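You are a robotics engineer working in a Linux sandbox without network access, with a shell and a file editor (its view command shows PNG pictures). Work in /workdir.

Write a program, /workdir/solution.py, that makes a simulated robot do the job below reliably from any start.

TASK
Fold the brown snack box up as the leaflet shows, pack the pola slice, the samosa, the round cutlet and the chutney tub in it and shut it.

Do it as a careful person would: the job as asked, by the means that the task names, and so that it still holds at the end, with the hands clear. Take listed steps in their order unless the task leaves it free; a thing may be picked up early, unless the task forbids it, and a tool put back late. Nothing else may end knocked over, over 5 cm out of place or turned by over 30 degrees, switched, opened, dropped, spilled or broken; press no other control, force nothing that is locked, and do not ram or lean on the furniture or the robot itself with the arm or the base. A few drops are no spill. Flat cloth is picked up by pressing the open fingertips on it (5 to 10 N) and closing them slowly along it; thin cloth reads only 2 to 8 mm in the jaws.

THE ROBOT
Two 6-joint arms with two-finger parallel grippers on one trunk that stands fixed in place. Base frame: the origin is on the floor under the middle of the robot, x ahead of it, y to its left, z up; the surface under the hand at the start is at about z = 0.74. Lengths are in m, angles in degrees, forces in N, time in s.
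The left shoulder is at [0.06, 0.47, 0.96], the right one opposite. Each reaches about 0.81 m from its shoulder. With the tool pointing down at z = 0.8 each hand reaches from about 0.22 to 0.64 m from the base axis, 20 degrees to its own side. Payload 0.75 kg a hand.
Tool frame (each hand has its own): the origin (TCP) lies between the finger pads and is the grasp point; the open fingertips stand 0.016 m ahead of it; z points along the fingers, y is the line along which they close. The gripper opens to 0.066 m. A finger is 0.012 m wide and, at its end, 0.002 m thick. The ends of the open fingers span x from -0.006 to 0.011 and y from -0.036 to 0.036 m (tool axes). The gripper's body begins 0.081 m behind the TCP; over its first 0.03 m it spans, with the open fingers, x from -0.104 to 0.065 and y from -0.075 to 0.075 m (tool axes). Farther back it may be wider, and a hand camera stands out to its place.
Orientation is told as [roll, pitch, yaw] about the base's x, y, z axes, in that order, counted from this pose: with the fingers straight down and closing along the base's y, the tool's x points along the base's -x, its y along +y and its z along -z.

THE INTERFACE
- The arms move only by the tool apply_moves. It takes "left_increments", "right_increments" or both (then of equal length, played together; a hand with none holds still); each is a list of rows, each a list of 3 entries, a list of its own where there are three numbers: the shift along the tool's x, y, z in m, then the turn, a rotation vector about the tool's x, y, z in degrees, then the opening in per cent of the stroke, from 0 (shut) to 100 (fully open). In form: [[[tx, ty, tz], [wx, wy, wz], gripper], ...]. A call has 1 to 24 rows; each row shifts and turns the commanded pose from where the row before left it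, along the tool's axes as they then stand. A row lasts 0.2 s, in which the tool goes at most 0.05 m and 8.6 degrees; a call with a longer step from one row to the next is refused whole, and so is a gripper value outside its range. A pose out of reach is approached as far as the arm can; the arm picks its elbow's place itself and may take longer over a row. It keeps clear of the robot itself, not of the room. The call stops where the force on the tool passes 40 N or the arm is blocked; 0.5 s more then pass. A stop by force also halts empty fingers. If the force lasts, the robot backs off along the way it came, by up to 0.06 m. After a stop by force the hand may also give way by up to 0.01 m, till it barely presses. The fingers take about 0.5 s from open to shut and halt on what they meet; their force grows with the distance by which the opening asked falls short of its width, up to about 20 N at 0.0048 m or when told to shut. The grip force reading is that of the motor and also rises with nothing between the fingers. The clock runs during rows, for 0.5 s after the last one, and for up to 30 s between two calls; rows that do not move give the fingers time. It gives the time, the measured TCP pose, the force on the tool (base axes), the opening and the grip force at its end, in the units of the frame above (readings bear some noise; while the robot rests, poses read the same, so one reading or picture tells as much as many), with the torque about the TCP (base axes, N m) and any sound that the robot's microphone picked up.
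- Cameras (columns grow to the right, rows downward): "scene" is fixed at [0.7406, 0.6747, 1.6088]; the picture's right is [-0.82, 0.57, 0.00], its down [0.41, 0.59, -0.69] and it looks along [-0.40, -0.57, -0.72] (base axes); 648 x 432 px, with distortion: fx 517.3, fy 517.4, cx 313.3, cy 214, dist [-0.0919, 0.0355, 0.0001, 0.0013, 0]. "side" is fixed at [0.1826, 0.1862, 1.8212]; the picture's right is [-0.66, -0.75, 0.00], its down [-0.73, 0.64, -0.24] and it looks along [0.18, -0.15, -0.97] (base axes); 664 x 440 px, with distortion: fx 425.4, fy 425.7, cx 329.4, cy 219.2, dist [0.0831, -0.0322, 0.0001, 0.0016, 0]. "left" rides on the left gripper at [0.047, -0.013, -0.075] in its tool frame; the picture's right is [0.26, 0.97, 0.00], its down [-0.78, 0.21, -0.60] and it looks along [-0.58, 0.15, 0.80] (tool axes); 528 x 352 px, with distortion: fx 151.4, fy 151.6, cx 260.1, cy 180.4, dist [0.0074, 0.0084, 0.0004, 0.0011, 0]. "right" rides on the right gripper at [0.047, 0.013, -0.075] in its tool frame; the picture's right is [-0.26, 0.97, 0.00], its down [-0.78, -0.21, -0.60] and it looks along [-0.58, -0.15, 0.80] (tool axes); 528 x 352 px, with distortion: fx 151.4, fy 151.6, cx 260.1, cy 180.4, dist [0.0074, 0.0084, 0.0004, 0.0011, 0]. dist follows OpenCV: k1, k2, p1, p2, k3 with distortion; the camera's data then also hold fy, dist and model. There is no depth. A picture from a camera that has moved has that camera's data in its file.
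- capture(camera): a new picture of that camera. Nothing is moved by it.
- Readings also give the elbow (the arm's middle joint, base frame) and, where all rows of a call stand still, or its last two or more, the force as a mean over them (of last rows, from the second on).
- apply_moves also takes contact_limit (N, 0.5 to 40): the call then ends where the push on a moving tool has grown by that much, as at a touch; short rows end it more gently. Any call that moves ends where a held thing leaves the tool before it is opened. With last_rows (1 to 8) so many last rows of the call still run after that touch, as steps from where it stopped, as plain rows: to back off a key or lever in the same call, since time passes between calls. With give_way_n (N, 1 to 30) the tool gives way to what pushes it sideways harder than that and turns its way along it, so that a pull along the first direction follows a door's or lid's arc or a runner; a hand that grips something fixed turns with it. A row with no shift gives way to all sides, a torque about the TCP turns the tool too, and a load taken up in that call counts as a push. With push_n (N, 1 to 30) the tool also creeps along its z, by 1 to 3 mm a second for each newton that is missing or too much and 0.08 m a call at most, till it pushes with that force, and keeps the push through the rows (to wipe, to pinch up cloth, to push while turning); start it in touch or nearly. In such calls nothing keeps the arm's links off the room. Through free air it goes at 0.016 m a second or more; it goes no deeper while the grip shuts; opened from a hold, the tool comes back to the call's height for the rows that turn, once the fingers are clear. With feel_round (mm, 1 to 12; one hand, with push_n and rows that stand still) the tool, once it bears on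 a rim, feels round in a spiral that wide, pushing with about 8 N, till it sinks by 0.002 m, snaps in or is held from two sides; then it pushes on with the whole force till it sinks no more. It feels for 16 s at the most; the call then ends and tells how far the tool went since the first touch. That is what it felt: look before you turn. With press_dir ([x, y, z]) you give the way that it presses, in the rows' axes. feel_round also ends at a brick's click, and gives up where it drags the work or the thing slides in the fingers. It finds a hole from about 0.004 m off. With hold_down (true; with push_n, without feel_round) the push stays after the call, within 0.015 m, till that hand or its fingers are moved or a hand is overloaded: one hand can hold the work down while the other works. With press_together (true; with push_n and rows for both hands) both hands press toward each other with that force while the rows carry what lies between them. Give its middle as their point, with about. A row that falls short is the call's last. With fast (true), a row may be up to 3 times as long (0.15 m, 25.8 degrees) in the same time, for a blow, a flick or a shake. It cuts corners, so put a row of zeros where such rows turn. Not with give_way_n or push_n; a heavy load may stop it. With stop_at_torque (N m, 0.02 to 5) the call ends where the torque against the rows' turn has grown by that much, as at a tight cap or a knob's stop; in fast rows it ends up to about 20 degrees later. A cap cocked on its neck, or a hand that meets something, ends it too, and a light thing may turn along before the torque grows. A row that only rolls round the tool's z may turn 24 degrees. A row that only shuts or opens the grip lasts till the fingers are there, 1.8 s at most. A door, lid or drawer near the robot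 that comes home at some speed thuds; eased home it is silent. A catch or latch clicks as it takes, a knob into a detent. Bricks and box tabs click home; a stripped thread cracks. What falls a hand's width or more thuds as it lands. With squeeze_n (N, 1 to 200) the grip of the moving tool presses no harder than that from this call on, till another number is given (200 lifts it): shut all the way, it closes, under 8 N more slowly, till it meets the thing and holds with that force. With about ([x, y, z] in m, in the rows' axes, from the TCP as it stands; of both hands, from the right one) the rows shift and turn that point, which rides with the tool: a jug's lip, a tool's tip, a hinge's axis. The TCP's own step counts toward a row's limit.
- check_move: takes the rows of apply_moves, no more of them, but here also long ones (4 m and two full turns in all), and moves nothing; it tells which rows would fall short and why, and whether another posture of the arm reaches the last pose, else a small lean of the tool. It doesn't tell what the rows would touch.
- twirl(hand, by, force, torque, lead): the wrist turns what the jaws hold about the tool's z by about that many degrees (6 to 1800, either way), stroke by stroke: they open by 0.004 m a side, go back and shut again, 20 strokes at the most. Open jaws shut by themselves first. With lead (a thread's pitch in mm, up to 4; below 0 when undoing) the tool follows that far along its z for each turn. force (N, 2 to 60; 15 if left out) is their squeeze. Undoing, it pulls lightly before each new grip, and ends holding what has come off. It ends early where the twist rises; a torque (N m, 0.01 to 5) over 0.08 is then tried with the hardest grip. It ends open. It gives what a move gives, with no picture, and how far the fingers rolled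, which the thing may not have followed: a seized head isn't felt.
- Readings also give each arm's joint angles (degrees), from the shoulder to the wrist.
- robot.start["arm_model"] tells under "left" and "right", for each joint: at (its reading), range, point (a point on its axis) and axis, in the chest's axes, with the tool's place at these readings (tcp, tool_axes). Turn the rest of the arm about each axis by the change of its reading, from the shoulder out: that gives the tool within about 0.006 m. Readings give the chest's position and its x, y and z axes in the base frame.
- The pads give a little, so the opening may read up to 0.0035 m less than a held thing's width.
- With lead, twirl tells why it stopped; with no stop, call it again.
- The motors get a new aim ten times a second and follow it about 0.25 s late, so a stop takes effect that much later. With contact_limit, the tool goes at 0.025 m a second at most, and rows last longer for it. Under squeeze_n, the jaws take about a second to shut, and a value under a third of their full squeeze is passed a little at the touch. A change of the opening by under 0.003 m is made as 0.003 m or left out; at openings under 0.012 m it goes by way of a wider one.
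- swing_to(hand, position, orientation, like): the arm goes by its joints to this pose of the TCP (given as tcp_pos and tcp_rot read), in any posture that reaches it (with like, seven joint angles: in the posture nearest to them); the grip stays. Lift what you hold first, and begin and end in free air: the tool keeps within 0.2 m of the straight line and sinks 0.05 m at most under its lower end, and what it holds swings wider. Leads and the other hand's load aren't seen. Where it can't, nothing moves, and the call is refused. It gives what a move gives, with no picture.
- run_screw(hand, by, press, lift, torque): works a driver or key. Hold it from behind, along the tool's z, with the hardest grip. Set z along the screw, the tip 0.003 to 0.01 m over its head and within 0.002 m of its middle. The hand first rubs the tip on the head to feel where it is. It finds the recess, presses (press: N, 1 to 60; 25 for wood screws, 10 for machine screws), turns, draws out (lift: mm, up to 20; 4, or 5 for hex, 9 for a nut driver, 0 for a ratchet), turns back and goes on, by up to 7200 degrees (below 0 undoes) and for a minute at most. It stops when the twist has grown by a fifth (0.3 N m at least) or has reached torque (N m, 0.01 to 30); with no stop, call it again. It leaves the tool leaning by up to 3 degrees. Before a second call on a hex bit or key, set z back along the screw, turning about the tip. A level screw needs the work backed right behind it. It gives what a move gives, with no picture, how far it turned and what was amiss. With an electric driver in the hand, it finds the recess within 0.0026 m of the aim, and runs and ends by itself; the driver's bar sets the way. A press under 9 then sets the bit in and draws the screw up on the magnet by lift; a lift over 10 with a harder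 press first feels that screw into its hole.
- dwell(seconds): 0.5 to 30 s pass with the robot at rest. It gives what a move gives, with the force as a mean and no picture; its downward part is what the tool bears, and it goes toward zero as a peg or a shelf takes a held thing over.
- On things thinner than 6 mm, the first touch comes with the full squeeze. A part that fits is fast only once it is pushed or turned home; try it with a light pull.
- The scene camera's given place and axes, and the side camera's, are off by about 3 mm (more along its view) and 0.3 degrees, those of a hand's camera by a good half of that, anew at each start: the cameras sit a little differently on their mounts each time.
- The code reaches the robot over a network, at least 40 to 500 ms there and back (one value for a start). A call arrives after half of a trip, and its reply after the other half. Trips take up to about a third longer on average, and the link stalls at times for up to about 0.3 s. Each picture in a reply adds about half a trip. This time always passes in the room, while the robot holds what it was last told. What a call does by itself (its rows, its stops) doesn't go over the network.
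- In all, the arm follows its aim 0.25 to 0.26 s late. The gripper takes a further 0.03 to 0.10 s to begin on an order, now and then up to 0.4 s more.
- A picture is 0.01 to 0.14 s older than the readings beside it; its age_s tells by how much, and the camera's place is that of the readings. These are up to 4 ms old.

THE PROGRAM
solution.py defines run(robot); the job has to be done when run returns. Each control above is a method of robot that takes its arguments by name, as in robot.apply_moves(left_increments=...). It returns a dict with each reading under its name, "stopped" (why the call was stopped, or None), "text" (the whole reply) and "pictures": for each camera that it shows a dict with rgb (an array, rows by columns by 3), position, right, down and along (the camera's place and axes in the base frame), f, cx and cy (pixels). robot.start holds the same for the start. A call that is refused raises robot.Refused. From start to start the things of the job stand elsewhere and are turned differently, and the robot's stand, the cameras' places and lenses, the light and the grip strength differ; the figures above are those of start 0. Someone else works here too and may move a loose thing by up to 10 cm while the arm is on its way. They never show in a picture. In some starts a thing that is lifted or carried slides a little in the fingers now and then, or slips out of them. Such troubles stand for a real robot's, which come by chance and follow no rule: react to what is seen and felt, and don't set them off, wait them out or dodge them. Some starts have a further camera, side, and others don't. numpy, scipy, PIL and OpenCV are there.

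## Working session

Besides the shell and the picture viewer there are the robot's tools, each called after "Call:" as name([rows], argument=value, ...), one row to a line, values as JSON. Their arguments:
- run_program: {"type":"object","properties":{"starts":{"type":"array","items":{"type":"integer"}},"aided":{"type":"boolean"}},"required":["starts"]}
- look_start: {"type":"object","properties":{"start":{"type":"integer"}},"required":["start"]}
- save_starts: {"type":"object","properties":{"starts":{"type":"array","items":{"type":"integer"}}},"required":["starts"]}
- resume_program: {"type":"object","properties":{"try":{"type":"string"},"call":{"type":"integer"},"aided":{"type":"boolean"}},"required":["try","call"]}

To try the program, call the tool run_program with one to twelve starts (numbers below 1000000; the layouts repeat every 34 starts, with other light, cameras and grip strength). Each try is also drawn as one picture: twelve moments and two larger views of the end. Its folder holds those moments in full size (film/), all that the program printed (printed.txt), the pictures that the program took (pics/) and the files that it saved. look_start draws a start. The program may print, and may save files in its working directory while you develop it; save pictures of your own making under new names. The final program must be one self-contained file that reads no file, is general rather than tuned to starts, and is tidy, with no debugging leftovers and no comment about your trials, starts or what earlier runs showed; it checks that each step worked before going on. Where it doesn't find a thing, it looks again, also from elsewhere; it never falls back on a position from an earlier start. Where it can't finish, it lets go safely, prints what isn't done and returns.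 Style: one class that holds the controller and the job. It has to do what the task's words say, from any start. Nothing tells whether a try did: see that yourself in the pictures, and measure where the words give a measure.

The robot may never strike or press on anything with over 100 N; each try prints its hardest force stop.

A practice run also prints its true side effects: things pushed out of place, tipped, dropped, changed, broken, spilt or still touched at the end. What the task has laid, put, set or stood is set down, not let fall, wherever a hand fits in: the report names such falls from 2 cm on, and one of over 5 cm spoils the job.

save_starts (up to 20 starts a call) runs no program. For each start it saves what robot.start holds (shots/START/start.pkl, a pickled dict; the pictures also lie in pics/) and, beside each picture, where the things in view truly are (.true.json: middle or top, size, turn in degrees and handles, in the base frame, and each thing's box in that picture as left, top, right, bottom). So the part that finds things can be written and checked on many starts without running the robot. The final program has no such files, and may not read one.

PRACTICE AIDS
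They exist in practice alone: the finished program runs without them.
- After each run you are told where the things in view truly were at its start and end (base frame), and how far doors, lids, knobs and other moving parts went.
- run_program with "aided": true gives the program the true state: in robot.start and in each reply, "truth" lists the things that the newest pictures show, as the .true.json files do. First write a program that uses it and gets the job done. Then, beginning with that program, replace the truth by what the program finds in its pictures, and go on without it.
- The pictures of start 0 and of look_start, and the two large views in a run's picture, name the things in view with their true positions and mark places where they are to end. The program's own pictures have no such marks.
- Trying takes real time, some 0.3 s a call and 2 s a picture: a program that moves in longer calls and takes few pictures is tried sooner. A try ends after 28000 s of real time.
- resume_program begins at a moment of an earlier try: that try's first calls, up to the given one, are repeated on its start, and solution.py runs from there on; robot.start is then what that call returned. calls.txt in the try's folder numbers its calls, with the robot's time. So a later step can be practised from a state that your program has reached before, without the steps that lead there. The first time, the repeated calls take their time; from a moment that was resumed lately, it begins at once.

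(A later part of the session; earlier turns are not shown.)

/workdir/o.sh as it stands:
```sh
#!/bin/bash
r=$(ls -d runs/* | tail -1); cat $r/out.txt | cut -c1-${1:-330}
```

```bash
cd /workdir; cat src/e_fold.py
```

```text
    # ------------------------------------------------------------ folding

    def style(self, hand, poses, leans=(0, 10, -10, 20, -20, 30, -30)):
        """The way round and the lean in which the arm goes most easily through poses(flip, lean), or None."""
        arm, costs = self.arms[hand], {}
        for lean in leans:
            if costs and abs(lean) > min(costs.values()):
                break
            for flip in (1, -1):
                path = poses(flip, lean)
                joints = track(arm, path)
                if joints is not None:
                    q = np.degrees(joints)
                    low = min((pose['p'] + HAND @ pose['R'].T)[:, 2].min() for pose in path) - TABLE
                    costs[flip, lean] = (abs(lean) + 2 * max(0, 35 - q[:, 2].min()) + 2 * max(0, 22 - abs(q[:, 4]).min())
                                         + 500 * max(0, 0.04 - low) + 0.03 * abs(q[0, 5] - np.degrees(arm.aim[5]))
                                         + 0.02 * abs(q[:, 5]).max())
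        return min(costs, key=costs.get, default=None)

    def flap_style(self, hand, name, along, most=42, box=None):
        crease = crease_frame(box or self.box, name, along)
        return self.style(hand, lambda flip, lean: [
            tip_at(in_plane(crease, out, up), jaws_across(crease, tilt, flip, lean))
            for out, up, tilt in ((crease.length - 0.029, 0.03, -3), (crease.length - 0.029, 0, -3), (0.012, 0.015, most),
                                  (-0.003, 0, most))])

    def let_go(self, hand, opening, rise=0.03):
        """Ease the grip, stop pressing, open the jaws and draw back along the fingers."""
        for _ in range(2):
            eased = min(opening, max(self.reading[hand + '_opening'] + 0.005, 0.012))
            if self.follow(hand, [dict(opening=eased, rows=3)], squeeze_n=200):
                break
        p, R = self.aimed(hand)
        self.follow(hand, [dict(load=np.zeros(6)), dict(p=p - 0.004 * R[:, 2]), dict(opening=opening, rows=2),
                           dict(p=p - rise * R[:, 2])], speed=0.08)
        if self.arms[hand].adrift:
            self.sync(hand)

    def rock(self, hand, name, along, style, most=42):
        """With one finger pressing at the crease, shut the other on the flap's edge and rock both inward.

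        A low flap is held by its edge and follows; a higher one slides into the jaws. Returns the angle reached."""
        flip, lean = style
        crease, angle = crease_frame(self.box, name, along), self.box[name]
        edge = (in_plane(crease, crease.length, -CARD / 2, min(angle, 90)) - crease.hinge) @ crease.out
        press, squeeze = (31, 15) if angle < 12 else (22, 14)

        def pose(inner, tilt, opening, force, outward=0.0):
            point = in_plane(crease, inner, CARD / 2)
            return pressing(tip_at(point, jaws_across(crease, tilt, flip, lean), -flip * opening / 2),
                            point + outward * crease.out, -force * Z)

        wide = min(STROKE, max(edge + 0.012, 0.03))
        start = pose(-0.007, -3, wide, 0)
        self.move(hand, p=start['p'] + 0.006 * Z, R=start['R'], opening=wide, speed=0.08)
        self.settle(hand)
        self.follow(hand, [start, dict(pose(-0.007, -3, wide, 7, 0.02), rows=2),
                           dict(opening=edge + 0.002, rows=3)], speed=0.03)
        self.trace(hand, 'touch')
        least = edge - 0.012 if angle < 12 else 0
        held = self.follow(hand, [dict(load=pose(-0.003, -3, edge, press, 0.006)['load'], rows=2),
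                                  dict(opening=least, rows=3 if least else 6)], squeeze_n=squeeze)
        self.trace(hand, 'pinch')
        reached = angle
        for first in np.arange(-3, most, (most + 3) / 4):
            width = self.reading[hand + '_opening']
            if not held or width < least + 0.003 * (least > 0):
                break
            reached = first + (angle + 3 if width > 0.012 else 88)
            held = self.follow(hand, [pose(-0.002, first + (most + 3) * t / 4, width + 0.002, press if least else 14)
                                      for t in (1 / 3, 2 / 3, 1)], rate=30)
            self.trace(hand, f'rock {first + (most + 3) / 4:.0f}')
        width = self.reading[hand + '_opening']
        if held and width > least + 0.003 * (least > 0):
            reached = most + (angle + 3 if width > 0.012 else 88)
        if held and width < 0.025 and not least:
            self.follow(hand, [pose(-0.002, t, width + 0.002, 8) for t in np.linspace(most, -5, 6)[1:]], rate=45)
            self.trace(hand, 'back')
        self.let_go(hand, min(STROKE, width + 0.03), 0.02)
        self.trace(hand, f'off {reached:.0f}')
        return reached

    def curl(self, hand, name, along, goal):
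        """With one finger standing well inside a raised flap, lift and push it over with the other.

        Stops short of the goal where the jaws cannot get that far from the flap's present angle."""
        crease, angle = crease_frame(self.box, name, along), self.box[name]

        def pose(flip, lean, tilt, opening, force=0.0, grip=0.0):
            return dict(pressing(tip_at(point, jaws_across(crease, tilt, flip, lean), -flip * opening / 2), point,
                                 -force * Z), opening=opening - grip)

        for most in (33, 28, 23, 18):
            inset, way = curl_plan(crease.length, angle, most, goal)
            point = in_plane(crease, -inset, CARD / 2)
            style = self.style(hand, lambda *style: [pose(*style, way[0, 1], STROKE), pose(*style, *way[len(way) // 2, 1:]),
                                                     pose(*style, *way[-1, 1:])])
            if style:
                break
        else:
            raise Failure(f'the {name} is out of reach')
        start, force = pose(*style, way[0, 1], STROKE), 26 if angle < 40 else 20
        self.travel(hand, start['p'] + 0.006 * Z, start['R'], STROKE, 0.08)
        self.settle(hand)
        self.follow(hand, [start, dict(pose(*style, way[0, 1], STROKE, force), rows=3)], speed=0.03, squeeze_n=16)
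        self.trace(hand, f'anchor {inset * 1000:.0f} {style} {most}')
        for part in np.array_split(way, 4):
            self.follow(hand, [pose(*style, tilt, width, np.interp(fold, [60, 100], [force, 20]),
                                    np.interp(fold, [50, 90], [0.004, 0.0025])) for fold, tilt, width in part], rate=25)
            self.trace(hand, f'curl {I(part[-1] * [1, 1, 1000])}')
        self.follow(hand, [dict(rows=14)])
        self.trace(hand, 'dwell')
        _, tilt, width = way[-1]
        self.follow(hand, [pose(*style, tilt + t * (20 - tilt), width + t * (STROKE - width), 12)
                           for t in np.linspace(0, 1, 9)[1:]], squeeze_n=200)
        p, R = self.aimed(hand)
        self.follow(hand, [dict(load=np.zeros(6)), dict(p=p + 0.01 * Z), dict(p=p + 0.055 * Z)], speed=0.08)
        self.trace(hand, 'off')

    def inspect(self, hand, name, along, style, spread):
        """Hover over a flap and measure how far it stands up."""
        crease = crease_frame(self.box, name, along)
        out = max(crease.length * np.cos(np.radians(self.box[name])) - 0.029, -0.012)
        pose = tip_at(in_plane(crease, out, 0.06), jaws_across(crease, 0, *style))
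        self.travel(hand, pose['p'], pose['R'], STROKE, 0.075)
        self.look([hand], {name: spread})

    def fold_flap(self, hand, name, along, goal):
        """Rock a flap that lies on the table until it stays at this angle or beyond."""
        spread = (0, 0)
        for _ in range(10):
            style, most = next(((style, most) for most in (42, 37, 32, 27)
                                if (style := self.flap_style(hand, name, along, most))), (None, 0))
            if style is None:
                raise Failure(f'the {name} is out of reach')
            self.inspect(hand, name, along, style, spread)
            angle = self.box[name]
            if angle > goal:
                return
            self.rock(hand, name, along, style, most)
            spread = (angle - 2, 90)
        raise Failure(f'the {name} does not stay up')

    def shift_box(self, hand, name, along, x, y, yaw):
        """Take a wall by its faces and slide the box to another place."""
        there = dict(self.box, **{key: flat_box(x, y, yaw)[key] for key in 'pR'})
        there['p'][2] = self.box['p'][2]

        def grip(box, flip, lean, height=0.022):
            crease = crease_frame(box, name, along)
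            return tip_at(in_plane(crease, -0.003 if name == 'front' else 0.002, height), jaws_across(crease, 0, flip, lean))

        style = self.style(hand, lambda *style: [grip(self.box, *style), grip(there, *style)])
        if style is None:
            raise Failure(f'the {name} is out of reach')
        self.travel(hand, **grip(self.box, *style, 0.065), opening=0.055, height=0.08)
        self.follow(hand, [grip(self.box, *style), dict(opening=0, rows=4)], speed=0.08, squeeze_n=12)
        self.trace(hand, 'grip')
        way = moved_box(self.box, np.r_[there['p'] - self.box['p'], np.zeros(BOX_SIZE - 3)] / 2)
        way['R'] = turn(Z, (yaw + yaw_of(self.box['R'])) / 2)
        self.follow(hand, [grip(way, *style), grip(there, *style), dict(rows=2)], speed=0.08, rate=15)
        self.trace(hand, 'moved')
        self.box = there
        self.let_go(hand, 0.05, 0.045)

    def turn_ear(self, hand, name, goal):
        """Take an ear by its faces and turn it about its upright crease to this angle and back."""
        side, angle = PANELS[name]['parent'], self.box[name]
        crease = crease_frame(dict(self.box, **{side: 87}), name)
        down = -crease.axis * np.sign(crease.axis[2])
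        bias = turn(np.cross(crease.out, Z), 1)

        def grip(fold, flip, lean, depth=0.0, force=0.0):
            across = turn(crease.axis, fold) @ crease.up
            along = turn(across, lean) @ down
            R = np.array([np.cross(flip * across, along), flip * across, along]).T
            point = in_plane(crease, 0.045, 0, fold) + depth * down
            if force:
                R, point = bias @ R, crease.hinge + bias @ (point - crease.hinge)
            return pressing(tip_at(point, R), crease.hinge, force * down)

        style = self.style(hand, lambda *style: [grip(fold, *style) for fold in np.linspace(angle, goal, 5)],
                           (0, 6, -6, 12, -12))
        if style is None:
            raise Failure(f'the {name} is out of reach')
        over = grip(angle, *style, -0.04)
        self.travel(hand, over['p'], over['R'], 0.04, 0.075)
        self.follow(hand, [grip(angle, *style), dict(opening=0, rows=4)], speed=0.08, squeeze_n=200)
        self.trace(hand, f'grip {style}')
        folds = np.linspace(angle, goal, 2 + int((goal - angle) / 8))
        self.follow(hand, [grip(fold, *style, 0, 4) for fold in folds] + [dict(rows=15)], rate=45)
        self.trace(hand, 'ear')
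        self.follow(hand, [grip(fold, *style, 0, 4) for fold in np.linspace(goal, goal * 0.6, 7)[1:]], rate=45)
        self.let_go(hand, 0.03, 0.04)

    def hold_down(self, hand, x, y, force):
        """Press on the base with both fingers, leaning away from the other hand, and stay there."""
        point = self.at(x, y, CARD)
        crease = crease_frame(self.box, 'near side')
        lean = 32 if hand == 'left' else -32
        poses = [tip_at(point, jaws_across(crease, 0, flip, sign * lean)) for flip in (1, -1) for sign in (1, -1)]
        pose = next(pose for pose in poses if pose['R'][1, 2] * lean < 0 and pose['R'][2, 0] > 0)
        self.travel(hand, pose['p'] + 0.01 * Z, pose['R'], 0.04)
        self.follow(hand, [pose, dict(pressing(pose, point, -force * Z), rows=3)], speed=0.04)
        self.trace(hand, 'hold')

    def lift_off(self, hand):
        p, R = self.aimed(hand)
        self.follow(hand, [dict(load=np.zeros(6), rows=2), dict(p=p - 0.03 * R[:, 2]), dict(p=p - 0.09 * R[:, 2])],
                    speed=0.1)

    def lift_front(self, hand, goal=88):
        """Take the flange by its faces and pull the front wall up with it."""
        crease = crease_frame(self.box, 'front')
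        flange = self.box['front'] + self.box['top'] + self.box['inner']

        def grip(fold, direction, flip, lean, out=0.028, force=0.0):
            point = in_plane(crease, 0.048, 0, fold) + out * turn(crease.axis, direction) @ crease.out
            pose = tip_at(point, jaws_across(crease, direction - 90, flip, lean))
            return pressing(pose, point, force * turn(crease.axis, fold) @ crease.up)

        start = self.box['front']
        style = self.style(hand, lambda *style: [grip(start, flange, *style), grip(goal, 88, *style)])
        if style is None:
            raise Failure('the front wall is out of reach')
        over = grip(start, flange, *style, 0.065)
        self.travel(hand, over['p'], over['R'], 0.04, 0.09)
        self.follow(hand, [grip(start, flange, *style), dict(opening=0, rows=4)], speed=0.08, squeeze_n=200)
        self.trace(hand, f'grip {style}')
        for part in np.array_split(np.linspace(0, 1, 13)[1:], 4):
            self.follow(hand, [grip(start + t * (goal - start), flange + min(2 * t, 1) * (88 - flange), *style,
                                    force=5 - 2 * t) for t in part], speed=0.06)
            self.trace(hand, f'lift {part[-1]:.2f}')
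        self.follow(hand, [grip(fold, 90, *style) for fold in np.linspace(goal, 45, 4)[1:]], speed=0.06)
        self.trace(hand, 'back')
        self.let_go(hand, 0.04, 0.045)
        self.trace(hand, 'off')

    def crease_top(self, hand, depth=-0.001):
        """Clamp the narrow top of the front wall and bend the crease below it."""
        crease, wall = crease_frame(self.box, 'front'), self.box['front']

        def grip(fold, direction, out, flip, lean, opening=CARD, force=0.0):
            point = in_plane(crease, 0.048, 0, fold) + out * turn(crease.axis, direction) @ crease.out
            pose = tip_at(point, jaws_across(crease, direction - 90, flip, lean), flip * min(opening - CARD, 0.04) / 2)
            return pressing(pose, point, force * turn(crease.axis, fold) @ crease.up)

        way = wall + 16
        style = self.style(hand, lambda *style: [grip(wall, way, 0, *style), grip(8, 105, 0.002, *style)])
        if style is None:
            raise Failure('the front wall is out of reach')
        over = grip(wall, way, 0.065, *style, STROKE)
        self.travel(hand, over['p'], over['R'], STROKE, 0.11)
        self.follow(hand, [grip(wall, way, depth, *style, STROKE)], speed=0.08)
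        self.settle(hand)
        self.trace(hand, f'around {style}')
        self.follow(hand, [dict(grip(wall, way, depth, *style, opening), opening=opening)
                           for opening in np.linspace(0.043, CARD, 7)] + [dict(opening=0, rows=3)], squeeze_n=200)
        self.trace(hand, 'clamp')
        for part in np.array_split(np.linspace(0, 1, 13)[1:], 6):
            self.follow(hand, [grip(wall + t * (8 - wall), way + t * (105 - way), depth + 0.002 * t, *style)
                               for t in part], speed=0.05)
            self.trace(hand, f'lower {part[-1]:.2f}')
        self.follow(hand, [dict(rows=12)])
        self.trace(hand, 'dwell')
        self.follow(hand, [grip(30, 100, 0.001, *style)], speed=0.05)
        self.trace(hand, 'back')
        self.let_go(hand, STROKE, 0.065)
        self.trace(hand, 'off')

    def roll_front(self, hand):
        """Stand the front wall up with one finger, roll its flange over the ears with the other and squeeze."""
        crease = crease_frame(self.box, 'front')

        def astride(wall, height, tilt, opening, push, press, flip, lean, off=0.0):
            """The outer fingertip on the wall at this height, the inner one pressing down."""
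            point = in_plane(crease, height, -CARD / 2 - off, wall)
            R = jaws_across(crease, tilt, flip, lean)
            pose = tip_at(point, R, flip * opening / 2)
            load = pressing(pose, point, push * turn(crease.axis, wall) @ crease.up)['load']
            load = load + pressing(pose, point - flip * opening * R[:, 1], -press * Z)['load']
            return dict(pose, load=load, opening=opening)

        start = self.box['front']
        way = [(70, 0.036, 0, STROKE, 2, 0), (91, 0.036, -10, STROKE, 4, 0), (91, 0.038, -30, STROKE, 4, 0),
               (91, 0.038, -30, 0.046, 4, 0), (91, 0.036, -15, 0.042, 4, 2), (91, 0.034, 0, 0.036, 4, 3),
               (91, 0.024, 0, 0.03, 4, 3), (91, 0.014, 0, 0.026, 3, 1), (91, 0.012, 0, 0.016, 3, 2),
               (91, 0.012, 0, 0.011, 2, 3)]
        style = self.style(hand, lambda *style: [astride(start, 0.036, 0, STROKE, 0, 0, *style)]
                           + [astride(*stop, *style) for stop in way])
        if style is None:
            raise Failure('the front wall is out of reach')
        first = astride(start, 0.04, 0, STROKE, 0, 0, *style)
        first['p'] = first['p'] + 0.012 * crease.out
        self.travel(hand, first['p'], first['R'], STROKE, 0.115)
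        self.settle(hand)
        for stop in way:
            self.follow(hand, [dict(astride(*stop, *style), rows=3)], speed=0.05)
            self.trace(hand, f'roll {stop}')
        self.follow(hand, [dict(opening=0, rows=6)])
        self.trace(hand, 'shut')
        self.dump()
        self.let_go(hand, 0.03, 0.06)
        self.trace(hand, 'off')
```

```bash
cd /workdir; cat src/f_lid.py src/g_pack.py
```

```text
    def raise_lid(self, hand, name, goal=90, over=0):
        """Take a wing by its faces and pull the back wall and the lid up with it."""
        side = np.sign(PANELS[name]['out'][0])

        def grip(back, lid, flip, lean, height=0.02, pull=0.0):
            box = dict(self.box, back=back, lid=lid)
            crease = crease_frame(box, name, side * 0.01)
            point = in_plane(crease, 0.003, height)
            R = turn(self.box['R'][:, 0], 0.55 * (back + lid) + lean) @ jaws_across(
                crease_frame(dict(box, back=0, lid=0), name), 0, flip, 0)
            return pressing(tip_at(point, R), point, pull * panel_frames(box)['lid'][0][:, 1])

        start = self.box['back']
        way = [(back, 0) for back in np.linspace(start, goal, 13)[1:]] + [(goal, lid) for lid in np.arange(8, over, 8)]
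        style = self.style(hand, lambda *style: [grip(*fold, *style) for fold in [(start, 0)] + way[3::4] + way[-1:]],
                           (0, 8, -8))
        if style is None:
            raise Failure('the lid is out of reach')
        self.travel(hand, **{key: grip(start, 0, *style, 0.06)[key] for key in 'pR'}, opening=0.055, height=0.08)
        self.follow(hand, [grip(start, 0, *style), dict(opening=0, rows=7)], speed=0.08, squeeze_n=7)
        self.trace(hand, f'grip {style}')
        for part in np.array_split(way, 4):
            self.follow(hand, [grip(*fold, *style, pull=1.0) for fold in part], speed=0.08)
            self.trace(hand, f'raise {part[-1]}')
        self.follow(hand, [dict(rows=14)])
        self.robot.capture(camera='scene')
        self.trace(hand, 'dwell')
        self.follow(hand, [grip(back, 0.5 * way[-1][1], *style) for back in np.linspace(goal, 45, 7)[1:]], speed=0.08)
        self.trace(hand, 'back')
        self.let_go(hand, 0.05, 0.04)
        self.trace(hand, 'off')

    def stop_box(self, hand, name):
        """Stand the fingers on the table against the front or back wall, so that the box cannot slide."""
        crease = crease_frame(self.box, name)

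        def pose(flip, lean, off=0.0, up=0.0, force=0.0):
            R = turn(crease.axis, -28) @ jaws_across(crease_frame(self.box, 'near side'), lean, flip, 0)
            point = in_plane(crease, 0.0105 + off, up - CARD / 2)
            return pressing(tip_at(point, R), point, -force * Z)

        style = self.style(hand, lambda *style: [pose(*style)], (0,))
        if style is None:
            raise Failure(f'the {name} wall is out of reach')
        self.travel(hand, pose(*style, 0.015, 0.008)['p'], pose(*style)['R'], 0.06, 0.12)
        self.follow(hand, [pose(*style, 0, 0.005)], speed=0.04)
        self.settle(hand)
        self.follow(hand, [pose(*style), dict(pose(*style, force=12), rows=3)], speed=0.04)
        self.trace(hand, 'stop')

    def push_lid(self, hand, goal):
        """Push the lid over from behind with both fingertips."""
        def pose(back, lid, flip, lean, off=0.0, force=0.0):
            R, t = panel_frames(dict(self.box, back=back, lid=lid))['lid']
            tool = turn(self.box['R'][:, 0], -25) @ jaws_across(crease_frame(self.box, 'near side'), lean, flip, 0)
            end = t + R @ [0, 0.345, -CARD / 2]
            behind = np.clip((105 - back - lid) / 40, 0, 1)
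            point = ((1 - behind) * (t + R @ [0, 0.25, -CARD / 2 - 0.003])
                     + behind * (end + 0.03 * tool[:, 2] + 0.014 * np.cross(self.box['R'][:, 0], tool[:, 2])))
            point = point + off * self.box['R'][:, 1]
            return pressing(dict(p=point - tool @ [0.003, 0, 0.016], R=tool), point, force * R[:, 2])

        back, lid = self.box['back'], self.box['lid']
        way = ([(angle, lid) for angle in np.linspace(back, 90, 7)]
               + [(90, angle) for angle in np.linspace(lid, goal, 10)[1:]])
        style = self.style(hand, lambda *style: [pose(back, lid, *style, 0.02)] + [pose(*fold, *style) for fold in way[::3]],
                           (0,))
        if style is None:
            raise Failure('the lid is out of reach')
        start = pose(back, lid, *style, 0.02)
        self.travel(hand, start['p'], start['R'], 0.06, start['p'][2] - TABLE + 0.07)
        for part in np.array_split(way, 4):
            self.follow(hand, [pose(*fold, *style, force=1) for fold in part], speed=0.06)
            self.trace(hand, f'push {I(part[-1])}')
        self.box.update(back=89, lid=goal)

    def astride_tuck(self, total, tuck, flip, lean, off=0.0, push=0.0):
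        """One fingertip on the lid near its end and the other on the tuck's outer face."""
        frames = panel_frames(dict(self.box, back=85, lid=total - 85, tuck=tuck))
        (R, t), (R_tuck, t_tuck) = frames['lid'], frames['tuck']
        inner = t + R @ [0, 0.316, -CARD / 2 - off]
        outer = t_tuck + R_tuck @ [0, 0.368, -CARD / 2 - off]
        crease = crease_frame(self.box, 'front')
        span = outer - inner
        tool = jaws_across(crease, np.degrees(np.arctan2(span[2], span @ crease.out)), flip, lean)
        return dict(pressing(tip_at((inner + outer) / 2, tool), outer, -push * R[:, 1] + (0.7 - off * 100) * R[:, 2] * (off < 0.005)),
                    opening=np.linalg.norm(span))

    def shut_lid(self):
        self.stop_box('right', 'front')
        self.push_lid('left', 62)
        self.lift_off('right')
        total, tuck = self.box['back'] + self.box['lid'], self.box['tuck']
        style = self.style('right', lambda *style: [self.astride_tuck(total, tuck, *style, 0.02),
                                                    self.astride_tuck(166, 103, *style)])
        over = self.astride_tuck(total, tuck, *style, 0.03)
        self.travel('right', over['p'] + 0.03 * crease_frame(self.box, 'front').out, over['R'], STROKE, 0.16)
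        self.look(['right', 'scene'], {'lid': (50, 75), 'tuck': (tuck - 10, tuck + 10)})
        self.dump()
        self.tuck_in(style)

    def tuck_in(self, style):
        total, tuck = self.box['back'] + self.box['lid'], self.box['tuck']
        self.follow('right', [self.astride_tuck(total, tuck, *style, 0.012)], speed=0.06)
        self.settle('right')
        self.follow('right', [self.astride_tuck(total, tuck, *style), self.astride_tuck(156, tuck, *style)], speed=0.04)
        self.trace('right', 'astride')
        p, R = self.aimed('left')
        self.follow('left', [dict(p=p - 0.03 * R[:, 2], load=np.zeros(6)), dict(p=p - 0.03 * R[:, 2] + 0.1 * self.box['R'][:, 1])])
        self.stop_box('left', 'back')
        for t in np.linspace(0, 1, 5)[1:]:
            self.follow('right', [self.astride_tuck(156 + 5 * t, tuck + t * (103 - tuck), *style, push=3 * t)], speed=0.03)
            self.trace('right', f'tuck {t}')
        for total in (165, 168, 171, 173):
            self.follow('right', [self.astride_tuck(total, 103 - 0.5 * (total - 161), *style, push=3)], speed=0.03)
            self.trace('right', f'down {total}')
        self.robot.capture(camera='right')
        crease = crease_frame(self.box, 'front')

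        def press(total, tilt, force):
            R, t = panel_frames(dict(self.box, back=86, lid=total - 86))['lid']
            point = t + R @ [0, 0.316, -CARD / 2]
            return dict(pressing(tip_at(point, jaws_across(crease, tilt, *style), -style[0] * 0.027), point, -force * Z),
                        opening=0.054)

        for stop in ((173, -20, 1), (174, -5, 2), (178, 0, 3), (181.5, 0, 4), (181.5, 0, 10)):
            self.follow('right', [dict(press(*stop), rows=3)], speed=0.03)
            self.trace('right', f'press {stop}')
        self.follow('right', [dict(rows=15)])
        self.lift_off('left')
        self.lift_off('right')
        self.trace('right', 'off')

    # ------------------------------------------------------------ packing

    def spot_food(self, name, views, low, high, step=0.002):
        """The clearest sight of a food between two corners, on whatever it lies, or None."""
        view, seen = max(((view, match_food(view, name, low, high, BOARD, step)) for view in views),
                         key=lambda pair: pair[1].score)
        if seen.score < 0.55:
            return None
        around = np.c_[seen.p[:2] + _ring(0.04), np.full(24, BOARD)]
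        pixels = project(view, around)[0][None]
        white = (sample(view['warm'], pixels, 1.0) < 0.3) & (sample(view['light'], pixels) > 4.4)
        inside = abs((seen.p - self.box['p']) @ self.box['R'])[:2].max() < 0.095
        if inside or white.mean() < 0.15:
            seen = match_food(view, name, seen.p - 0.015, seen.p + 0.015, TABLE + CARD * inside, step)
        seen.inside = inside
        return seen

    def view_from(self, hand, point, height):
        """A picture from over a point, with the tool leaning toward the shoulder as far as it must."""
        outward = unit((point - self.arms[hand].points[1]) * [1, 1, 0])
        for lean in (0, 10, 20, 30, 40):
            R = turn(np.cross(outward, Z), lean) @ turn(Z, np.degrees(np.arctan2(outward[1], outward[0]))) @ DOWN
            p = point - height * R[:, 2]
            if posture(self.arms[hand], p, R, 25) is not None:
                break
        self.travel(hand, p, R, STROKE, 0.085)
        return self.view(hand)

    def find_food(self, hand, name):
        """Find a food with the fixed cameras or by looking over the table, and then from close by."""
        low, high = (0.2, -0.55), (0.78, 0.3)
        for point in (None, (0.35, -0.2), (0.55, -0.2), self.box['p'], (0.4, -0.4), (0.6, -0.35), (0.3, -0.05)):
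            views = [] if point is None else [self.view_from(hand, np.r_[point[:2], TABLE], 0.17)]
            seen = self.spot_food(name, views + [self.view(camera) for camera in self.fixed], low, high)
            if seen:
                seen = self.spot_food(name, [self.view_from(hand, seen.p, 0.1)], seen.p - 0.05, seen.p + 0.05)
            if seen:
                return seen
        raise Failure(f'the {name} is not to be seen')

    def fits_in_box(self, pose, opening):
        """Whether the hand, with its fingertips in the box, is clear of the walls, the lid and what is packed."""
        ends = np.concatenate([finger_points(side, opening) for side in (-1, 1)]).reshape(2, 4, 4, 3)
        fingers = pose['p'] + np.linspace(ends[:, 0], ends[:, 1], 12).reshape(-1, 3) @ pose['R'].T
        x, y, z = ((fingers - self.at(0, 0, 0)) @ self.box['R']).T
        R, t = panel_frames(self.box)['lid']
        return (not ((z < 0.053) & (np.maximum(abs(x), abs(y + -0.002)) > 0.09)).any()
                and ((pose['p'] + HAND @ pose['R'].T - t) @ R[:, 2]).min() > 0.045
                and all(gap(outline, fingers[z < 0.029]) > 0.003 for outline in self.packed.values()))

    def plan_carry(self, hand, name, seen):
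        """The easiest grip on a food with which it can also be set down in a free quarter of the box."""
        arm, food = self.arms[hand], FOODS[name]
        quarters = sorted((self.at(x, y, CARD) for x in (-0.039, 0.039) for y in (-0.037, 0.041)),
                          key=lambda point: -np.linalg.norm(point - arm.points[1]))
        quarters = [point for point in quarters if all(gap(outline, [point]) > 0.02 for outline in self.packed.values())]
        options = sorted(((lean, tilt) for lean in (0, 12, -12, 22, -22, 30, -30, 37, -37, 43, -43)
                          for tilt in (0, 8, -8, 15, -15, 22, -22)), key=lambda way: abs(way[0]) + 4 * abs(way[1]))

        def grip(p, yaw, way, middle, lean, tilt):
            R = turn(Z, yaw + way - 90) @ turn(X, tilt) @ turn(Y, lean) @ DOWN
            point = p + turn(Z, yaw) @ middle + (0.011 + 0.012 * np.sin(np.radians(abs(tilt)))) * Z
            return dict(p=point - R @ [0.003, 0, 0.009], R=R)

        def ease(pose, rise):
            joints = track(arm, [pose, dict(pose, p=pose['p'] + rise * Z)], 14)
            return None if joints is None else np.degrees(joints[0])

        for centre in quarters:
            for lean, tilt in options:
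                picks = [(abs(q[5]) / 6 - min(q[2], 60), way + flip, middle, width)
                         for way, middle, width in food.grips for flip in (0, 180)
                         if (q := ease(pose := grip(seen.p, seen.yaw, way + flip, middle, lean, tilt), 0.04)) is not None
                         and (not seen.inside or self.fits_in_box(pose, width + 0.012))
                         and all(gap(outline, [pose['p'] + side * 0.036 * pose['R'][:, 1] for side in (-1, 1)]) > 0.012
                                 for outline in self.waiting.values())]
                for _, way, middle, width in sorted(picks, key=lambda pick: pick[0])[:2]:
                    places = []
                    for yaw in range(0, 360, 15):
                        local = food_outline(name, np.zeros(3), yaw - yaw_of(self.box['R']))
                        p = centre - self.box['R'] @ np.r_[(local.max(0) + local.min(0)) / 2, 0]
                        pose = grip(p, yaw, way, middle, lean, tilt / 2)
                        if (self.fits_in_box(pose, width + 0.012) and (q := ease(pose, 0.06)) is not None
                                and all(gap(outline, food_outline(name, p, yaw)) > 0.005 for outline in self.packed.values())):
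                            places.append((abs(q[5]) / 6 - min(q[2], 60), yaw, pose))
                    if places:
                        return (grip(seen.p, seen.yaw, way, middle, lean, tilt),
                                min(places, key=lambda place: place[:2])[2], width)
        raise Failure(f'the {name} cannot be reached')

    def carry(self, hand, name, seen):
        """Take a food to its place in the box and set it down; returns whether it got there in the fingers."""
        pick, place, width = self.plan_carry(hand, name, seen)
        self.travel(hand, pick['p'] + 0.04 * Z, pick['R'], STROKE, 0.085)
        self.settle(hand)
        again = self.spot_food(name, [self.view(hand)], seen.p - 0.012, seen.p + 0.012, 0.001)
        self.trace(hand, f'again {again and (again.p - seen.p, again.yaw - seen.yaw, again.score)}')
        turned = again and (again.yaw - seen.yaw + FOODS[name].period / 2) % FOODS[name].period - FOODS[name].period / 2
        if not again or abs(turned) > 15:
            return False
        opening = min(STROKE, width + (0.014 if seen.inside else 0.024))
        self.follow(hand, [dict(p=pick['p'] + again.p - seen.p + 0.026 * Z, opening=opening)], speed=0.06)
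        self.settle(hand)
        self.follow(hand, [dict(p=pick['p'] + again.p - seen.p)], speed=0.05)
        self.trace(hand, 'down')
        self.follow(hand, [dict(opening=0, rows=9)], squeeze_n=4)
        self.trace(hand, 'grip')

        def holds():
            return not self.reading['stopped'] and self.reading[hand + '_opening'] > 0.55 * width

        if holds():
            self.follow(hand, [dict(p=pick['p'] + again.p - seen.p + 0.012 * Z), dict(rows=3)], speed=0.04)
        if holds():
            self.travel(hand, place['p'] + 0.06 * Z, place['R'], None, place['p'][2] + 0.06 - TABLE, True)
            self.trace(hand, 'over')
        if holds():
            self.settle(hand)
            self.follow(hand, [dict(p=place['p'] + 0.015 * Z)], speed=0.08)
            self.follow(hand, [dict(p=place['p'] - 0.0015 * Z), dict(rows=2)], speed=0.03)
            self.trace(hand, 'set')
        arrived = holds()
        if self.arms[hand].adrift:
            self.follow(hand, [dict(rows=2)])
        self.follow(hand, [dict(opening=max(self.reading[hand + '_opening'], 0.03) + 0.011, rows=5)], squeeze_n=200)
        p, R = self.aimed(hand)
        self.follow(hand, [dict(p=p - 0.03 * R[:, 2]), dict(p=p - 0.03 * R[:, 2] + 0.045 * Z)], speed=0.07)
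        self.trace(hand, 'off')
        return arrived

    def pack(self, hand, name):
        arrived = False
        for _ in range(6):
            seen = self.find_food(hand, name)
            self.trace(hand, f'seen {name} {seen}')
            if arrived and seen.inside:
                self.packed[name] = food_outline(name, seen.p, seen.yaw)
                return
            arrived = self.carry(hand, name, seen)
        raise Failure(f'the {name} is not packed')
```

```bash
cd /workdir; cat src/b_vision.py; cat oo.sh off.py
```

```text
# ---------------------------------------------------------------- pictures

def camera_pose(picture):
    u, _, v = np.linalg.svd(np.array([picture['right'], picture['down'], picture['along']], float))
    return np.array(picture['position'], float), u @ v


def make_view(picture, mount=None, opening=0.0):
    """A picture with its camera and colour measures; mount is a hand camera's pose in the tool frame."""
    position, axes = camera_pose(picture)
    tool = None if mount is None else (position - axes.T @ mount[1] @ mount[0], axes.T @ mount[1])
    smooth = cv2.GaussianBlur(picture['rgb'].astype('f'), (0, 0), 0.7)
    red, green, blue = np.moveaxis(np.log(smooth + 10), -1, 0)
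    view = dict(position=position, axes=axes,
                focus=np.array([picture['f'], picture.get('fy', picture['f'])]),
                centre=np.array([picture['cx'], picture['cy']]),
                dist=np.array(picture.get('dist', [0] * 5), float),
                rgb=smooth, tan=2 * green - red - blue, warm=red - blue, light=green,
                hidden=np.zeros(red.shape, 'f'), tool=tool)
    if tool is not None:
        for side in (-1, 1):
            corners = tool[0] + finger_points(side, opening) @ tool[1].T
            between = np.concatenate([corners[:, None] * t + corners * (1 - t) for t in (0, 0.25, 0.5)])
            pixels, _ = project(view, between.reshape(-1, 3))
            cv2.fillConvexPoly(view['hidden'], cv2.convexHull(np.round(pixels).astype(np.int32)), 1)
        view['hidden'] = cv2.dilate(view['hidden'], np.ones((7, 7)))
    return view


def project(view, points):
    local = (points - view['position']) @ view['axes'].T
    depth = local[..., 2]
    x, y = np.moveaxis(local[..., :2] / np.maximum(depth, 1e-3)[..., None], -1, 0)
    k1, k2, p1, p2, k3 = view['dist']
    r2 = np.minimum(x * x + y * y, 1.3 * np.sum((view['centre'] / view['focus']) ** 2))
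    scale = 1 + r2 * (k1 + r2 * (k2 + r2 * k3))
    near = np.clip(np.stack([x, y]), -2.5, 2.5)
    u = x * scale + 2 * p1 * near[0] * near[1] + p2 * (r2 + 2 * near[0] ** 2)
    v = y * scale + p1 * (r2 + 2 * near[1] ** 2) + 2 * p2 * near[0] * near[1]
    return np.stack([u, v], -1) * view['focus'] + view['centre'], depth


def rays(view, pixels):
    camera = np.array([[view['focus'][0], 0, view['centre'][0]], [0, view['focus'][1], view['centre'][1]], [0, 0, 1]])
    flat = cv2.undistortPoints(np.asarray(pixels, float).reshape(-1, 1, 2), camera, view['dist'])[:, 0]
    return unit(np.c_[flat, np.ones(len(flat))] @ view['axes'])


def sample(image, pixels, outside=0.0):
    return cv2.remap(image, pixels[..., 0].astype('f'), pixels[..., 1].astype('f'), cv2.INTER_LINEAR,
                     borderMode=cv2.BORDER_CONSTANT, borderValue=outside)


def moved_view(view, about, motion):
    """The view with its camera, and the tool that carries it, turned about a point and shifted."""
    R = spin(motion[3:])
    moved = dict(view, position=about + R @ (view['position'] - about) + motion[:3], axes=view['axes'] @ R.T)
    if view['tool'] is not None:
        moved['tool'] = (about + R @ (view['tool'][0] - about) + motion[:3], R @ view['tool'][1])
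    return moved


def panel_hits(frames, origin, directions):
    """Distance along each ray to each panel, infinite where it misses."""
    hits = np.full((len(directions), len(NAMES)), np.inf)
    for index, name in enumerate(NAMES):
        R, t = frames[name]
        start, heading = (origin - t) @ R, directions @ R
        reach = -start[2] / np.where(abs(heading[:, 2]) < 1e-6, 1e-6, heading[:, 2])
        point = start[:2] + reach[:, None] * heading[:, :2]
        corner = PANELS[name]['outline'][:, :2]
        edge = np.roll(corner, -1, 0) - corner
        offset = point[:, None] - corner
        inside = (edge[:, 0] * offset[..., 1] - edge[:, 1] * offset[..., 0] >= 0).all(1) & (reach > 0)
        hits[inside, index] = reach[inside]
    return hits


def visible_rims(view, frames):
    """The card's edges that this camera can see, with their pixels, normals and what lies behind them."""
    R = np.array([frames[name][0] for name in NAMES])[RIM_PANEL]
    t = np.array([frames[name][1] for name in NAMES])[RIM_PANEL]
    middle = np.einsum('nij,nj->ni', R, RIM_POINT) + t
    outward, face = np.einsum('nij,nj->ni', R, RIM_NORMAL), R[:, :, 2]
    tangent = np.cross(face, outward)
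    sight = middle - view['position']
    across = unit(np.cross(tangent, sight))
    across *= np.where(np.sum(across * outward, 1) < 0, -1, 1)[:, None]
    lean = np.sum(across * face, 1)
    joined = RIM_JOINED >= 0
    point = middle + CARD / 2 * np.where(joined[:, None], across, np.sign(lean)[:, None] * face)
    pixel, depth = project(view, point)
    step = project(view, point + 1e-4 * tangent)[0] - pixel
    normal = unit(np.c_[step[:, 1], -step[:, 0]])
    normal *= np.sign(np.sum(normal * (project(view, point + 1e-4 * across)[0] - pixel), 1))[:, None]
    height, width = view['tan'].shape
    distance = np.linalg.norm(sight, axis=1)
    seen = (depth > 0.02) & (pixel > 3).all(1) & (pixel < [width - 4, height - 4]).all(1)
    everyone = np.arange(len(point))
    front = panel_hits(frames, view['position'], unit(point - view['position']))
    front[everyone, RIM_PANEL] = np.inf
    front[everyone[joined], RIM_JOINED[joined]] = np.inf
    seen &= front.min(1) > distance - 0.004
    margin = np.maximum(0.001, distance / view['focus'][0])[:, None]
    behind = panel_hits(frames, view['position'], unit(point + margin * across - view['position']))
    behind[everyone, RIM_PANEL] = np.inf
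    bare = ~np.isfinite(behind.min(1))
    over = ~bare & (abs(np.sum(unit(sight) * np.array([frames[n][0][:, 2] for n in NAMES])[behind.argmin(1)], 1))
                    * (behind.min(1) - distance).clip(0, 1) > 0.008)
    other = np.array([frames[name][0][:, 2] for name in NAMES])[np.maximum(RIM_JOINED, 0)]
    facing = np.sum(face * unit(sight), 1)
    skyline = facing * np.sum(other * sight, 1) < 0
    close = distance < 0.0016 * view['focus'][0]
    edge = np.where(joined, skyline & (RIM_JOINED > RIM_PANEL), (RIM_JOINED == -1) | (close & (abs(lean) < 0.7)))
    edge &= seen & (bare | over)
    level = joined & seen & (RIM_JOINED > RIM_PANEL) & (np.sum(face * other, 1) > 0.97) & (facing < -0.25) & close
    point = np.where(level[:, None], middle + CARD / 2 * face, point)
    keep = np.flatnonzero(edge | level)
    pixel = project(view, point[keep])[0]
    scale = np.sum((project(view, (point + 1e-4 * outward)[keep])[0] - pixel) * normal[keep], 1) / 0.1
    spacing = 0.006 * np.linalg.norm(step, axis=1) / 1e-4
    weight = np.clip(spacing / 4, 0.15, 1.5) * np.where(level, 0.4, np.where(bare, 1, 0.6))
    return dict(index=keep, point=point[keep], pixel=pixel, normal=normal[keep], bare=bare[keep],
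                crease=level[keep], scale=abs(scale), weight=weight[keep])


def find_creases(view, rims, reach):
    """Offset of the dark line of each flat crease along its normal in pixels, and how clear it is."""
    step = np.maximum(rims['scale'], 0.7)[:, None]
    offsets = np.arange(-10, 11)
    normal = rims['normal']
    tangent = normal[:, ::-1] * [1, -1] * step
    grid = rims['pixel'][:, None] + (offsets * step)[..., None] * normal[:, None]
    light = sum(sample(view['light'], grid + t * tangent[:, None]) for t in (-3, -1.5, 0, 1.5, 3)) / 5
    light = (light[:, :-2] + light[:, 1:-1] + light[:, 2:]) / 3
    blocked = ((sample(view['hidden'], grid, 1.0) > 0) | (sample(view['warm'], grid) < 0.3)).any(1)
    dip = (light[:, :-8] + light[:, 8:]) / 2 - light[:, 4:-4]
    depth = np.minimum(light[:, :-8], light[:, 8:]) - light[:, 4:-4]
    best = 1 + np.argmax(dip[:, 1:-1], 1)
    rows = np.arange(len(best))
    a, b, c = (dip[rows, best + i] for i in (-1, 0, 1))
    offset = (best - 5 + np.clip((a - c) / np.minimum(2 * (a - 2 * b + c), -1e-6), -0.7, 0.7)) * step[:, 0]
    return offset, np.clip(depth[rows, best] / 0.015 - 1, 0, 1) * ~blocked * (b < 0.15) * (reach <= 8)


def find_edges(view, rims, reach):
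    """Offset of the nearest fitting edge along each rim's normal in pixels, and how clear it is."""
    offsets = np.arange(-reach - 4, reach + 5)
    normal = rims['normal']
    tangent = normal[:, ::-1] * [1, -1]
    grid = rims['pixel'][:, None] + offsets[:, None] * normal[:, None]

    def profile(key, outside=0.0):
        return sum(sample(view[key], grid + t * tangent[:, None], outside) for t in (-1.5, 0, 1.5)) / 3

    def sides(values):
        count = 2 * reach + 1
        return (sum(values[:, i:i + count] for i in (1, 2, 3)) / 3, sum(values[:, i:i + count] for i in (5, 6, 7)) / 3)

    tan, warm, light, rgb = profile('tan'), profile('warm'), profile('light'), profile('rgb')
    (tan_in, tan_out), (warm_in, warm_out), (light_in, light_out) = sides(tan), sides(warm), sides(light)
    hidden_in, hidden_out = sides(profile('hidden', 1.0))
    free = (hidden_in + hidden_out == 0) & (warm_in > 0.3) & ((warm_out > 0.3) | (light_out > light_in))
    contrast = abs(light[:, 3:-5] - light[:, 5:-3])
    clear = np.where(rims['bare'][:, None], (tan_in - tan_out) / 0.1 * (1 + np.minimum(contrast, 0.3)),
                     np.minimum(contrast / 0.06, 2) * (tan_out > tan_in - 0.08)) * free
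    clear = np.minimum(clear, 2.5)
    best = np.argmax(clear * (1 - 0.4 * (offsets[4:-4] / reach) ** 2), 1)
    rows = np.arange(len(best))
    slope = np.linalg.norm(np.log(rgb[:, 2:] + 30) - np.log(rgb[:, :-2] + 30), axis=2)
    peak = best + 2 + np.argmax(slope[rows[:, None], best[:, None] + [2, 3, 4]], 1)
    a, b, c = (slope[rows, peak + i] for i in (-1, 0, 1))
    fine = np.clip((a - c) / np.minimum(2 * (a - 2 * b + c), -1e-6), -0.7, 0.7)
    edges = offsets[peak + 1] + fine, np.clip((clear[rows, best] - 0.5) / 0.5, 0, 1)
    return np.where(rims['crease'], find_creases(view, rims, reach), edges)


def fit_box(box, views, prior, reaches):
    """Fit the box and the cameras to the card's edges in the pictures.

    prior is the covariance of the box's pose, its creases and each camera's pose (m, rad). Returns the
    change of these numbers, their new covariance, and each panel's found and visible length of edge."""
    play = np.linalg.cholesky(prior + 1e-12 * np.eye(len(prior)))
    pivots = [view['position'] if view['tool'] is None else view['tool'][0] for view in views]
    state, scaled = np.zeros(len(play)), np.zeros(len(play))
    for reach in reaches:
        fitted = moved_box(box, state)
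        frames = panel_frames(fitted)
        axes = np.array([frames[name][0] @ PANELS[name]['axis'] for name in CREASES])
        hinges = np.array([frames[name][0] @ PANELS[name]['crease'] + frames[name][1] for name in CREASES])
        rows, offsets, weights, counted, panels = [np.zeros((0, len(play)))], [[]], [[]], [[]], [np.zeros(0, int)]
        for i, view in enumerate(views):
            own = slice(BOX_SIZE + 6 * i, BOX_SIZE + 6 * i + 6)
            view = moved_view(view, pivots[i], state[own])
            rims = visible_rims(view, frames)
            if not len(rims['index']):
                continue
            offset, clear = find_edges(view, rims, reach)
            point, panel = rims['point'], RIM_PANEL[rims['index']]
            pull = np.stack([np.sum((project(view, point + 1e-4 * axis)[0] - rims['pixel']) * rims['normal'], 1)
                             for axis in (X, Y, Z)], 1) / 1e-4
            row = np.zeros((len(point), len(play)))
            row[:, :3], row[:, 3:6] = pull, np.cross(point - fitted['p'], pull)
            row[:, 6:BOX_SIZE] = np.sum(np.cross(axes, point[:, None] - hinges) * pull[:, None], 2) * MOVED_BY[panel]
            row[:, own] = -np.c_[pull, np.cross(point - pivots[i], pull)]
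            noise = np.hypot(0.5, 0.0004 * np.linalg.norm(pull, axis=1))
            rows.append(row / noise[:, None])
            offsets.append(offset / noise)
            weights.append(clear * rims['weight'] / 4)
            spot = rims['pixel'][:, None]
            open_view = (sample(view['hidden'], spot, 1.0) == 0) & (sample(view['warm'], spot) > 0.25)
            counted.append(open_view[:, 0] * rims['weight'] / 4)
            panels.append(panel)
        rows, offsets, weights, counted, panels = map(np.concatenate, (rows, offsets, weights, counted, panels))
        rows, change = rows @ play, np.zeros(len(play))
        for width in np.geomspace(max(2.0, 1.2 * reach), max(1.5, 0.4 * reach), 5):
            trust = weights / (1 + ((offsets - rows @ change) / width) ** 2) ** 2
            normal = (rows.T * trust) @ rows + np.eye(len(play))
            change = np.linalg.solve(normal, (rows.T * trust) @ offsets - scaled)
        scaled += change
        state = play @ scaled
    found = np.minimum(weights, counted) * (abs(offsets - rows @ change) < 2.5)
    support = {name: (4 * found[panels == i].sum(), 4 * counted[panels == i].sum()) for i, name in enumerate(NAMES)}
    return state, play @ np.linalg.solve(normal, play.T), support




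def fold_score(views, box, name):
    """How well the edges of the panels that a crease moves lie on edges in the pictures."""
    frames, score = panel_frames(box), 0.0
    for view in views:
        rims = visible_rims(view, frames)
        own = MOVED_BY[RIM_PANEL[rims['index']], CREASES.index(name)] & ~rims['crease']
        if own.any():
            rims = {key: value[own] for key, value in rims.items()}
            offset, clear = find_edges(view, rims, 4)
            shown = sample(view['hidden'], rims['pixel'][:, None], 1.0)[:, 0] == 0
            score += np.sum(rims['weight'] * (clear / (1 + (offset / 2.5) ** 2) - 0.25 * shown))
    return score


def _ring(radius, count=24, start=0, span=360, centre=(0, 0)):
    angles = np.radians(start + np.linspace(0, span, count, endpoint=span < 360))
    return np.c_[np.cos(angles), np.sin(angles)] * radius + centre


def _food(colour, height, period, outline, grips):
    """A thing to pack: outline in mm, the turn after which it repeats, grips as (jaw direction, x, y, width)."""
    return SimpleNamespace(colour=colour, height=height / 1000, period=period, outline=np.array(outline) / 1000,
                           grips=[(way, np.array([x, y, 0]) / 1000, width / 1000) for way, x, y, width in grips])


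FOODS = {
    'pola slice': _food('yellow', 22, 360, np.r_[_ring(1.5, 3, -70, 140, (47, 0)), _ring(78, 5, 162.5, 35, (51, 0))],
                        [(90, -3, 0, 38), (98, -3, 0, 38), (82, -3, 0, 38)]),
    'samosa': _food('yellow', 19, 120,
                    np.concatenate([_ring(6, 5, a - 60, 120, _ring(21.5, 3)[a // 120]) for a in (0, 120, 240)]),
                    [(a, *_ring(5.3, 3)[a // 120], 45) for a in (0, 120, 240)]),
    'round cutlet': _food('red', 19, 1, _ring(24.5), [(a, 0, 0, 50) for a in range(0, 180, 15)]),
    'chutney tub': _food('green', 23, 1, _ring(23.5), [(a, 0, 0, 47) for a in range(0, 180, 15)]),
}
BOARD = TABLE + 0.01


def ground_pixels(view, low, high, z, step):
    """Pixels of a level grid of points between two corners; rows run along y and columns along x."""
    x, y = (np.arange(a, b, step) for a, b in zip(low, high))
    pixels, depth = project(view, np.stack(np.broadcast_arrays(x[None, :], y[:, None], z), -1))
    return np.where(depth[..., None] > 0.02, pixels, -10)


def food_colour(view, colour):
    """How much each pixel looks like food of this colour, from 0 to 1."""
    red = (view['warm'] - view['tan']) / 2
    yellow = view['warm'] - red
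    wood = (red > 0.25) & (yellow > 0.15) & (view['tan'] < 0) & (view['hidden'] == 0)
    wood_red, wood_yellow = (np.median(red[wood]), np.median(yellow[wood])) if wood.sum() > 2000 else (0.36, 0.31)
    red, yellow = red - wood_red, yellow - wood_yellow
    ramps = dict(yellow=[(yellow - 0.1) / 0.1, (red + 0.3) / 0.06, (view['tan'] - 0.02) / 0.08],
                 red=[(red - 0.04) / 0.07, (0.3 - yellow) / 0.08],
                 green=[(-0.33 - red) / 0.1, (yellow + 0.08) / 0.1])[colour]
    return np.prod(np.clip(ramps, 0, 1), 0).astype('f') * (view['hidden'] == 0)


def match_food(view, name, low, high, floor, step):
    """The best match of a food's outline between two corners: its score, place and turn."""
    food, half = FOODS[name], int(0.07 / step)
    low, high = np.array(low[:2]) - half * step, np.array(high[:2]) + (half + 1) * step
    colour = sample(food_colour(view, food.colour), ground_pixels(view, low, high, floor + 0.9 * food.height, step))

    def best(food, colour):
        found = []
        for yaw in range(0, food.period, 3 if step < 0.002 else 8):
            corners = (food.outline @ turn(Z, yaw)[:2, :2].T / step + half) * 16
            inside = cv2.fillConvexPoly(np.zeros((2 * half + 1,) * 2, 'u1'), corners.astype(np.int32), 1, shift=4)
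            ring = (inside == 0) & (cv2.distanceTransform(1 - inside, cv2.DIST_L2, 5) < 0.016 / step)
            scores = cv2.matchTemplate(colour, ((inside - 0.6 * ring) / inside.sum()).astype('f'), cv2.TM_CCORR)
            found.append(cv2.minMaxLoc(scores)[1::2] + (yaw,))
        return max(found)

    for _ in range(3):
        score, (column, row), yaw = best(food, colour)
        around = np.pad(colour, half // 3)[row:row + 2 * (half + half // 3), column:column + 2 * (half + half // 3)]
        if all(best(rival, around)[0] < score for rival in FOODS.values()
               if rival.colour == food.colour and rival is not food):
            return SimpleNamespace(score=score, p=np.r_[low + (np.array([column, row]) + half) * step, floor], yaw=yaw)
        cv2.circle(colour, (column + half, row + half), int(0.04 / step), 0, -1)
    return SimpleNamespace(score=0.0, p=np.r_[low, floor], yaw=0)


def food_outline(name, p, yaw):
    return p[:2] + FOODS[name].outline @ turn(Z, yaw)[:2, :2].T


def gap(outline, points):
    """The least distance of points from an outline, negative inside it."""
    return min((-cv2.pointPolygonTest(outline.astype('f') * 1000, tuple(point[:2] * 1000), True) / 1000
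                for point in points), default=1.0)
#!/bin/bash
# usage: oo.sh 'a|b|c' (angles to hide)
./o.sh 400 | sed -E "s/ ($1)=[-0-9./]*//g" | cut -c1-200
from lab import *
class Off(Lab):
    def __init__(s,run,n):
        s.__dict__.update(pickle.load(open(f'/workdir/runs/{run}/state{n}.pkl','rb')))
```

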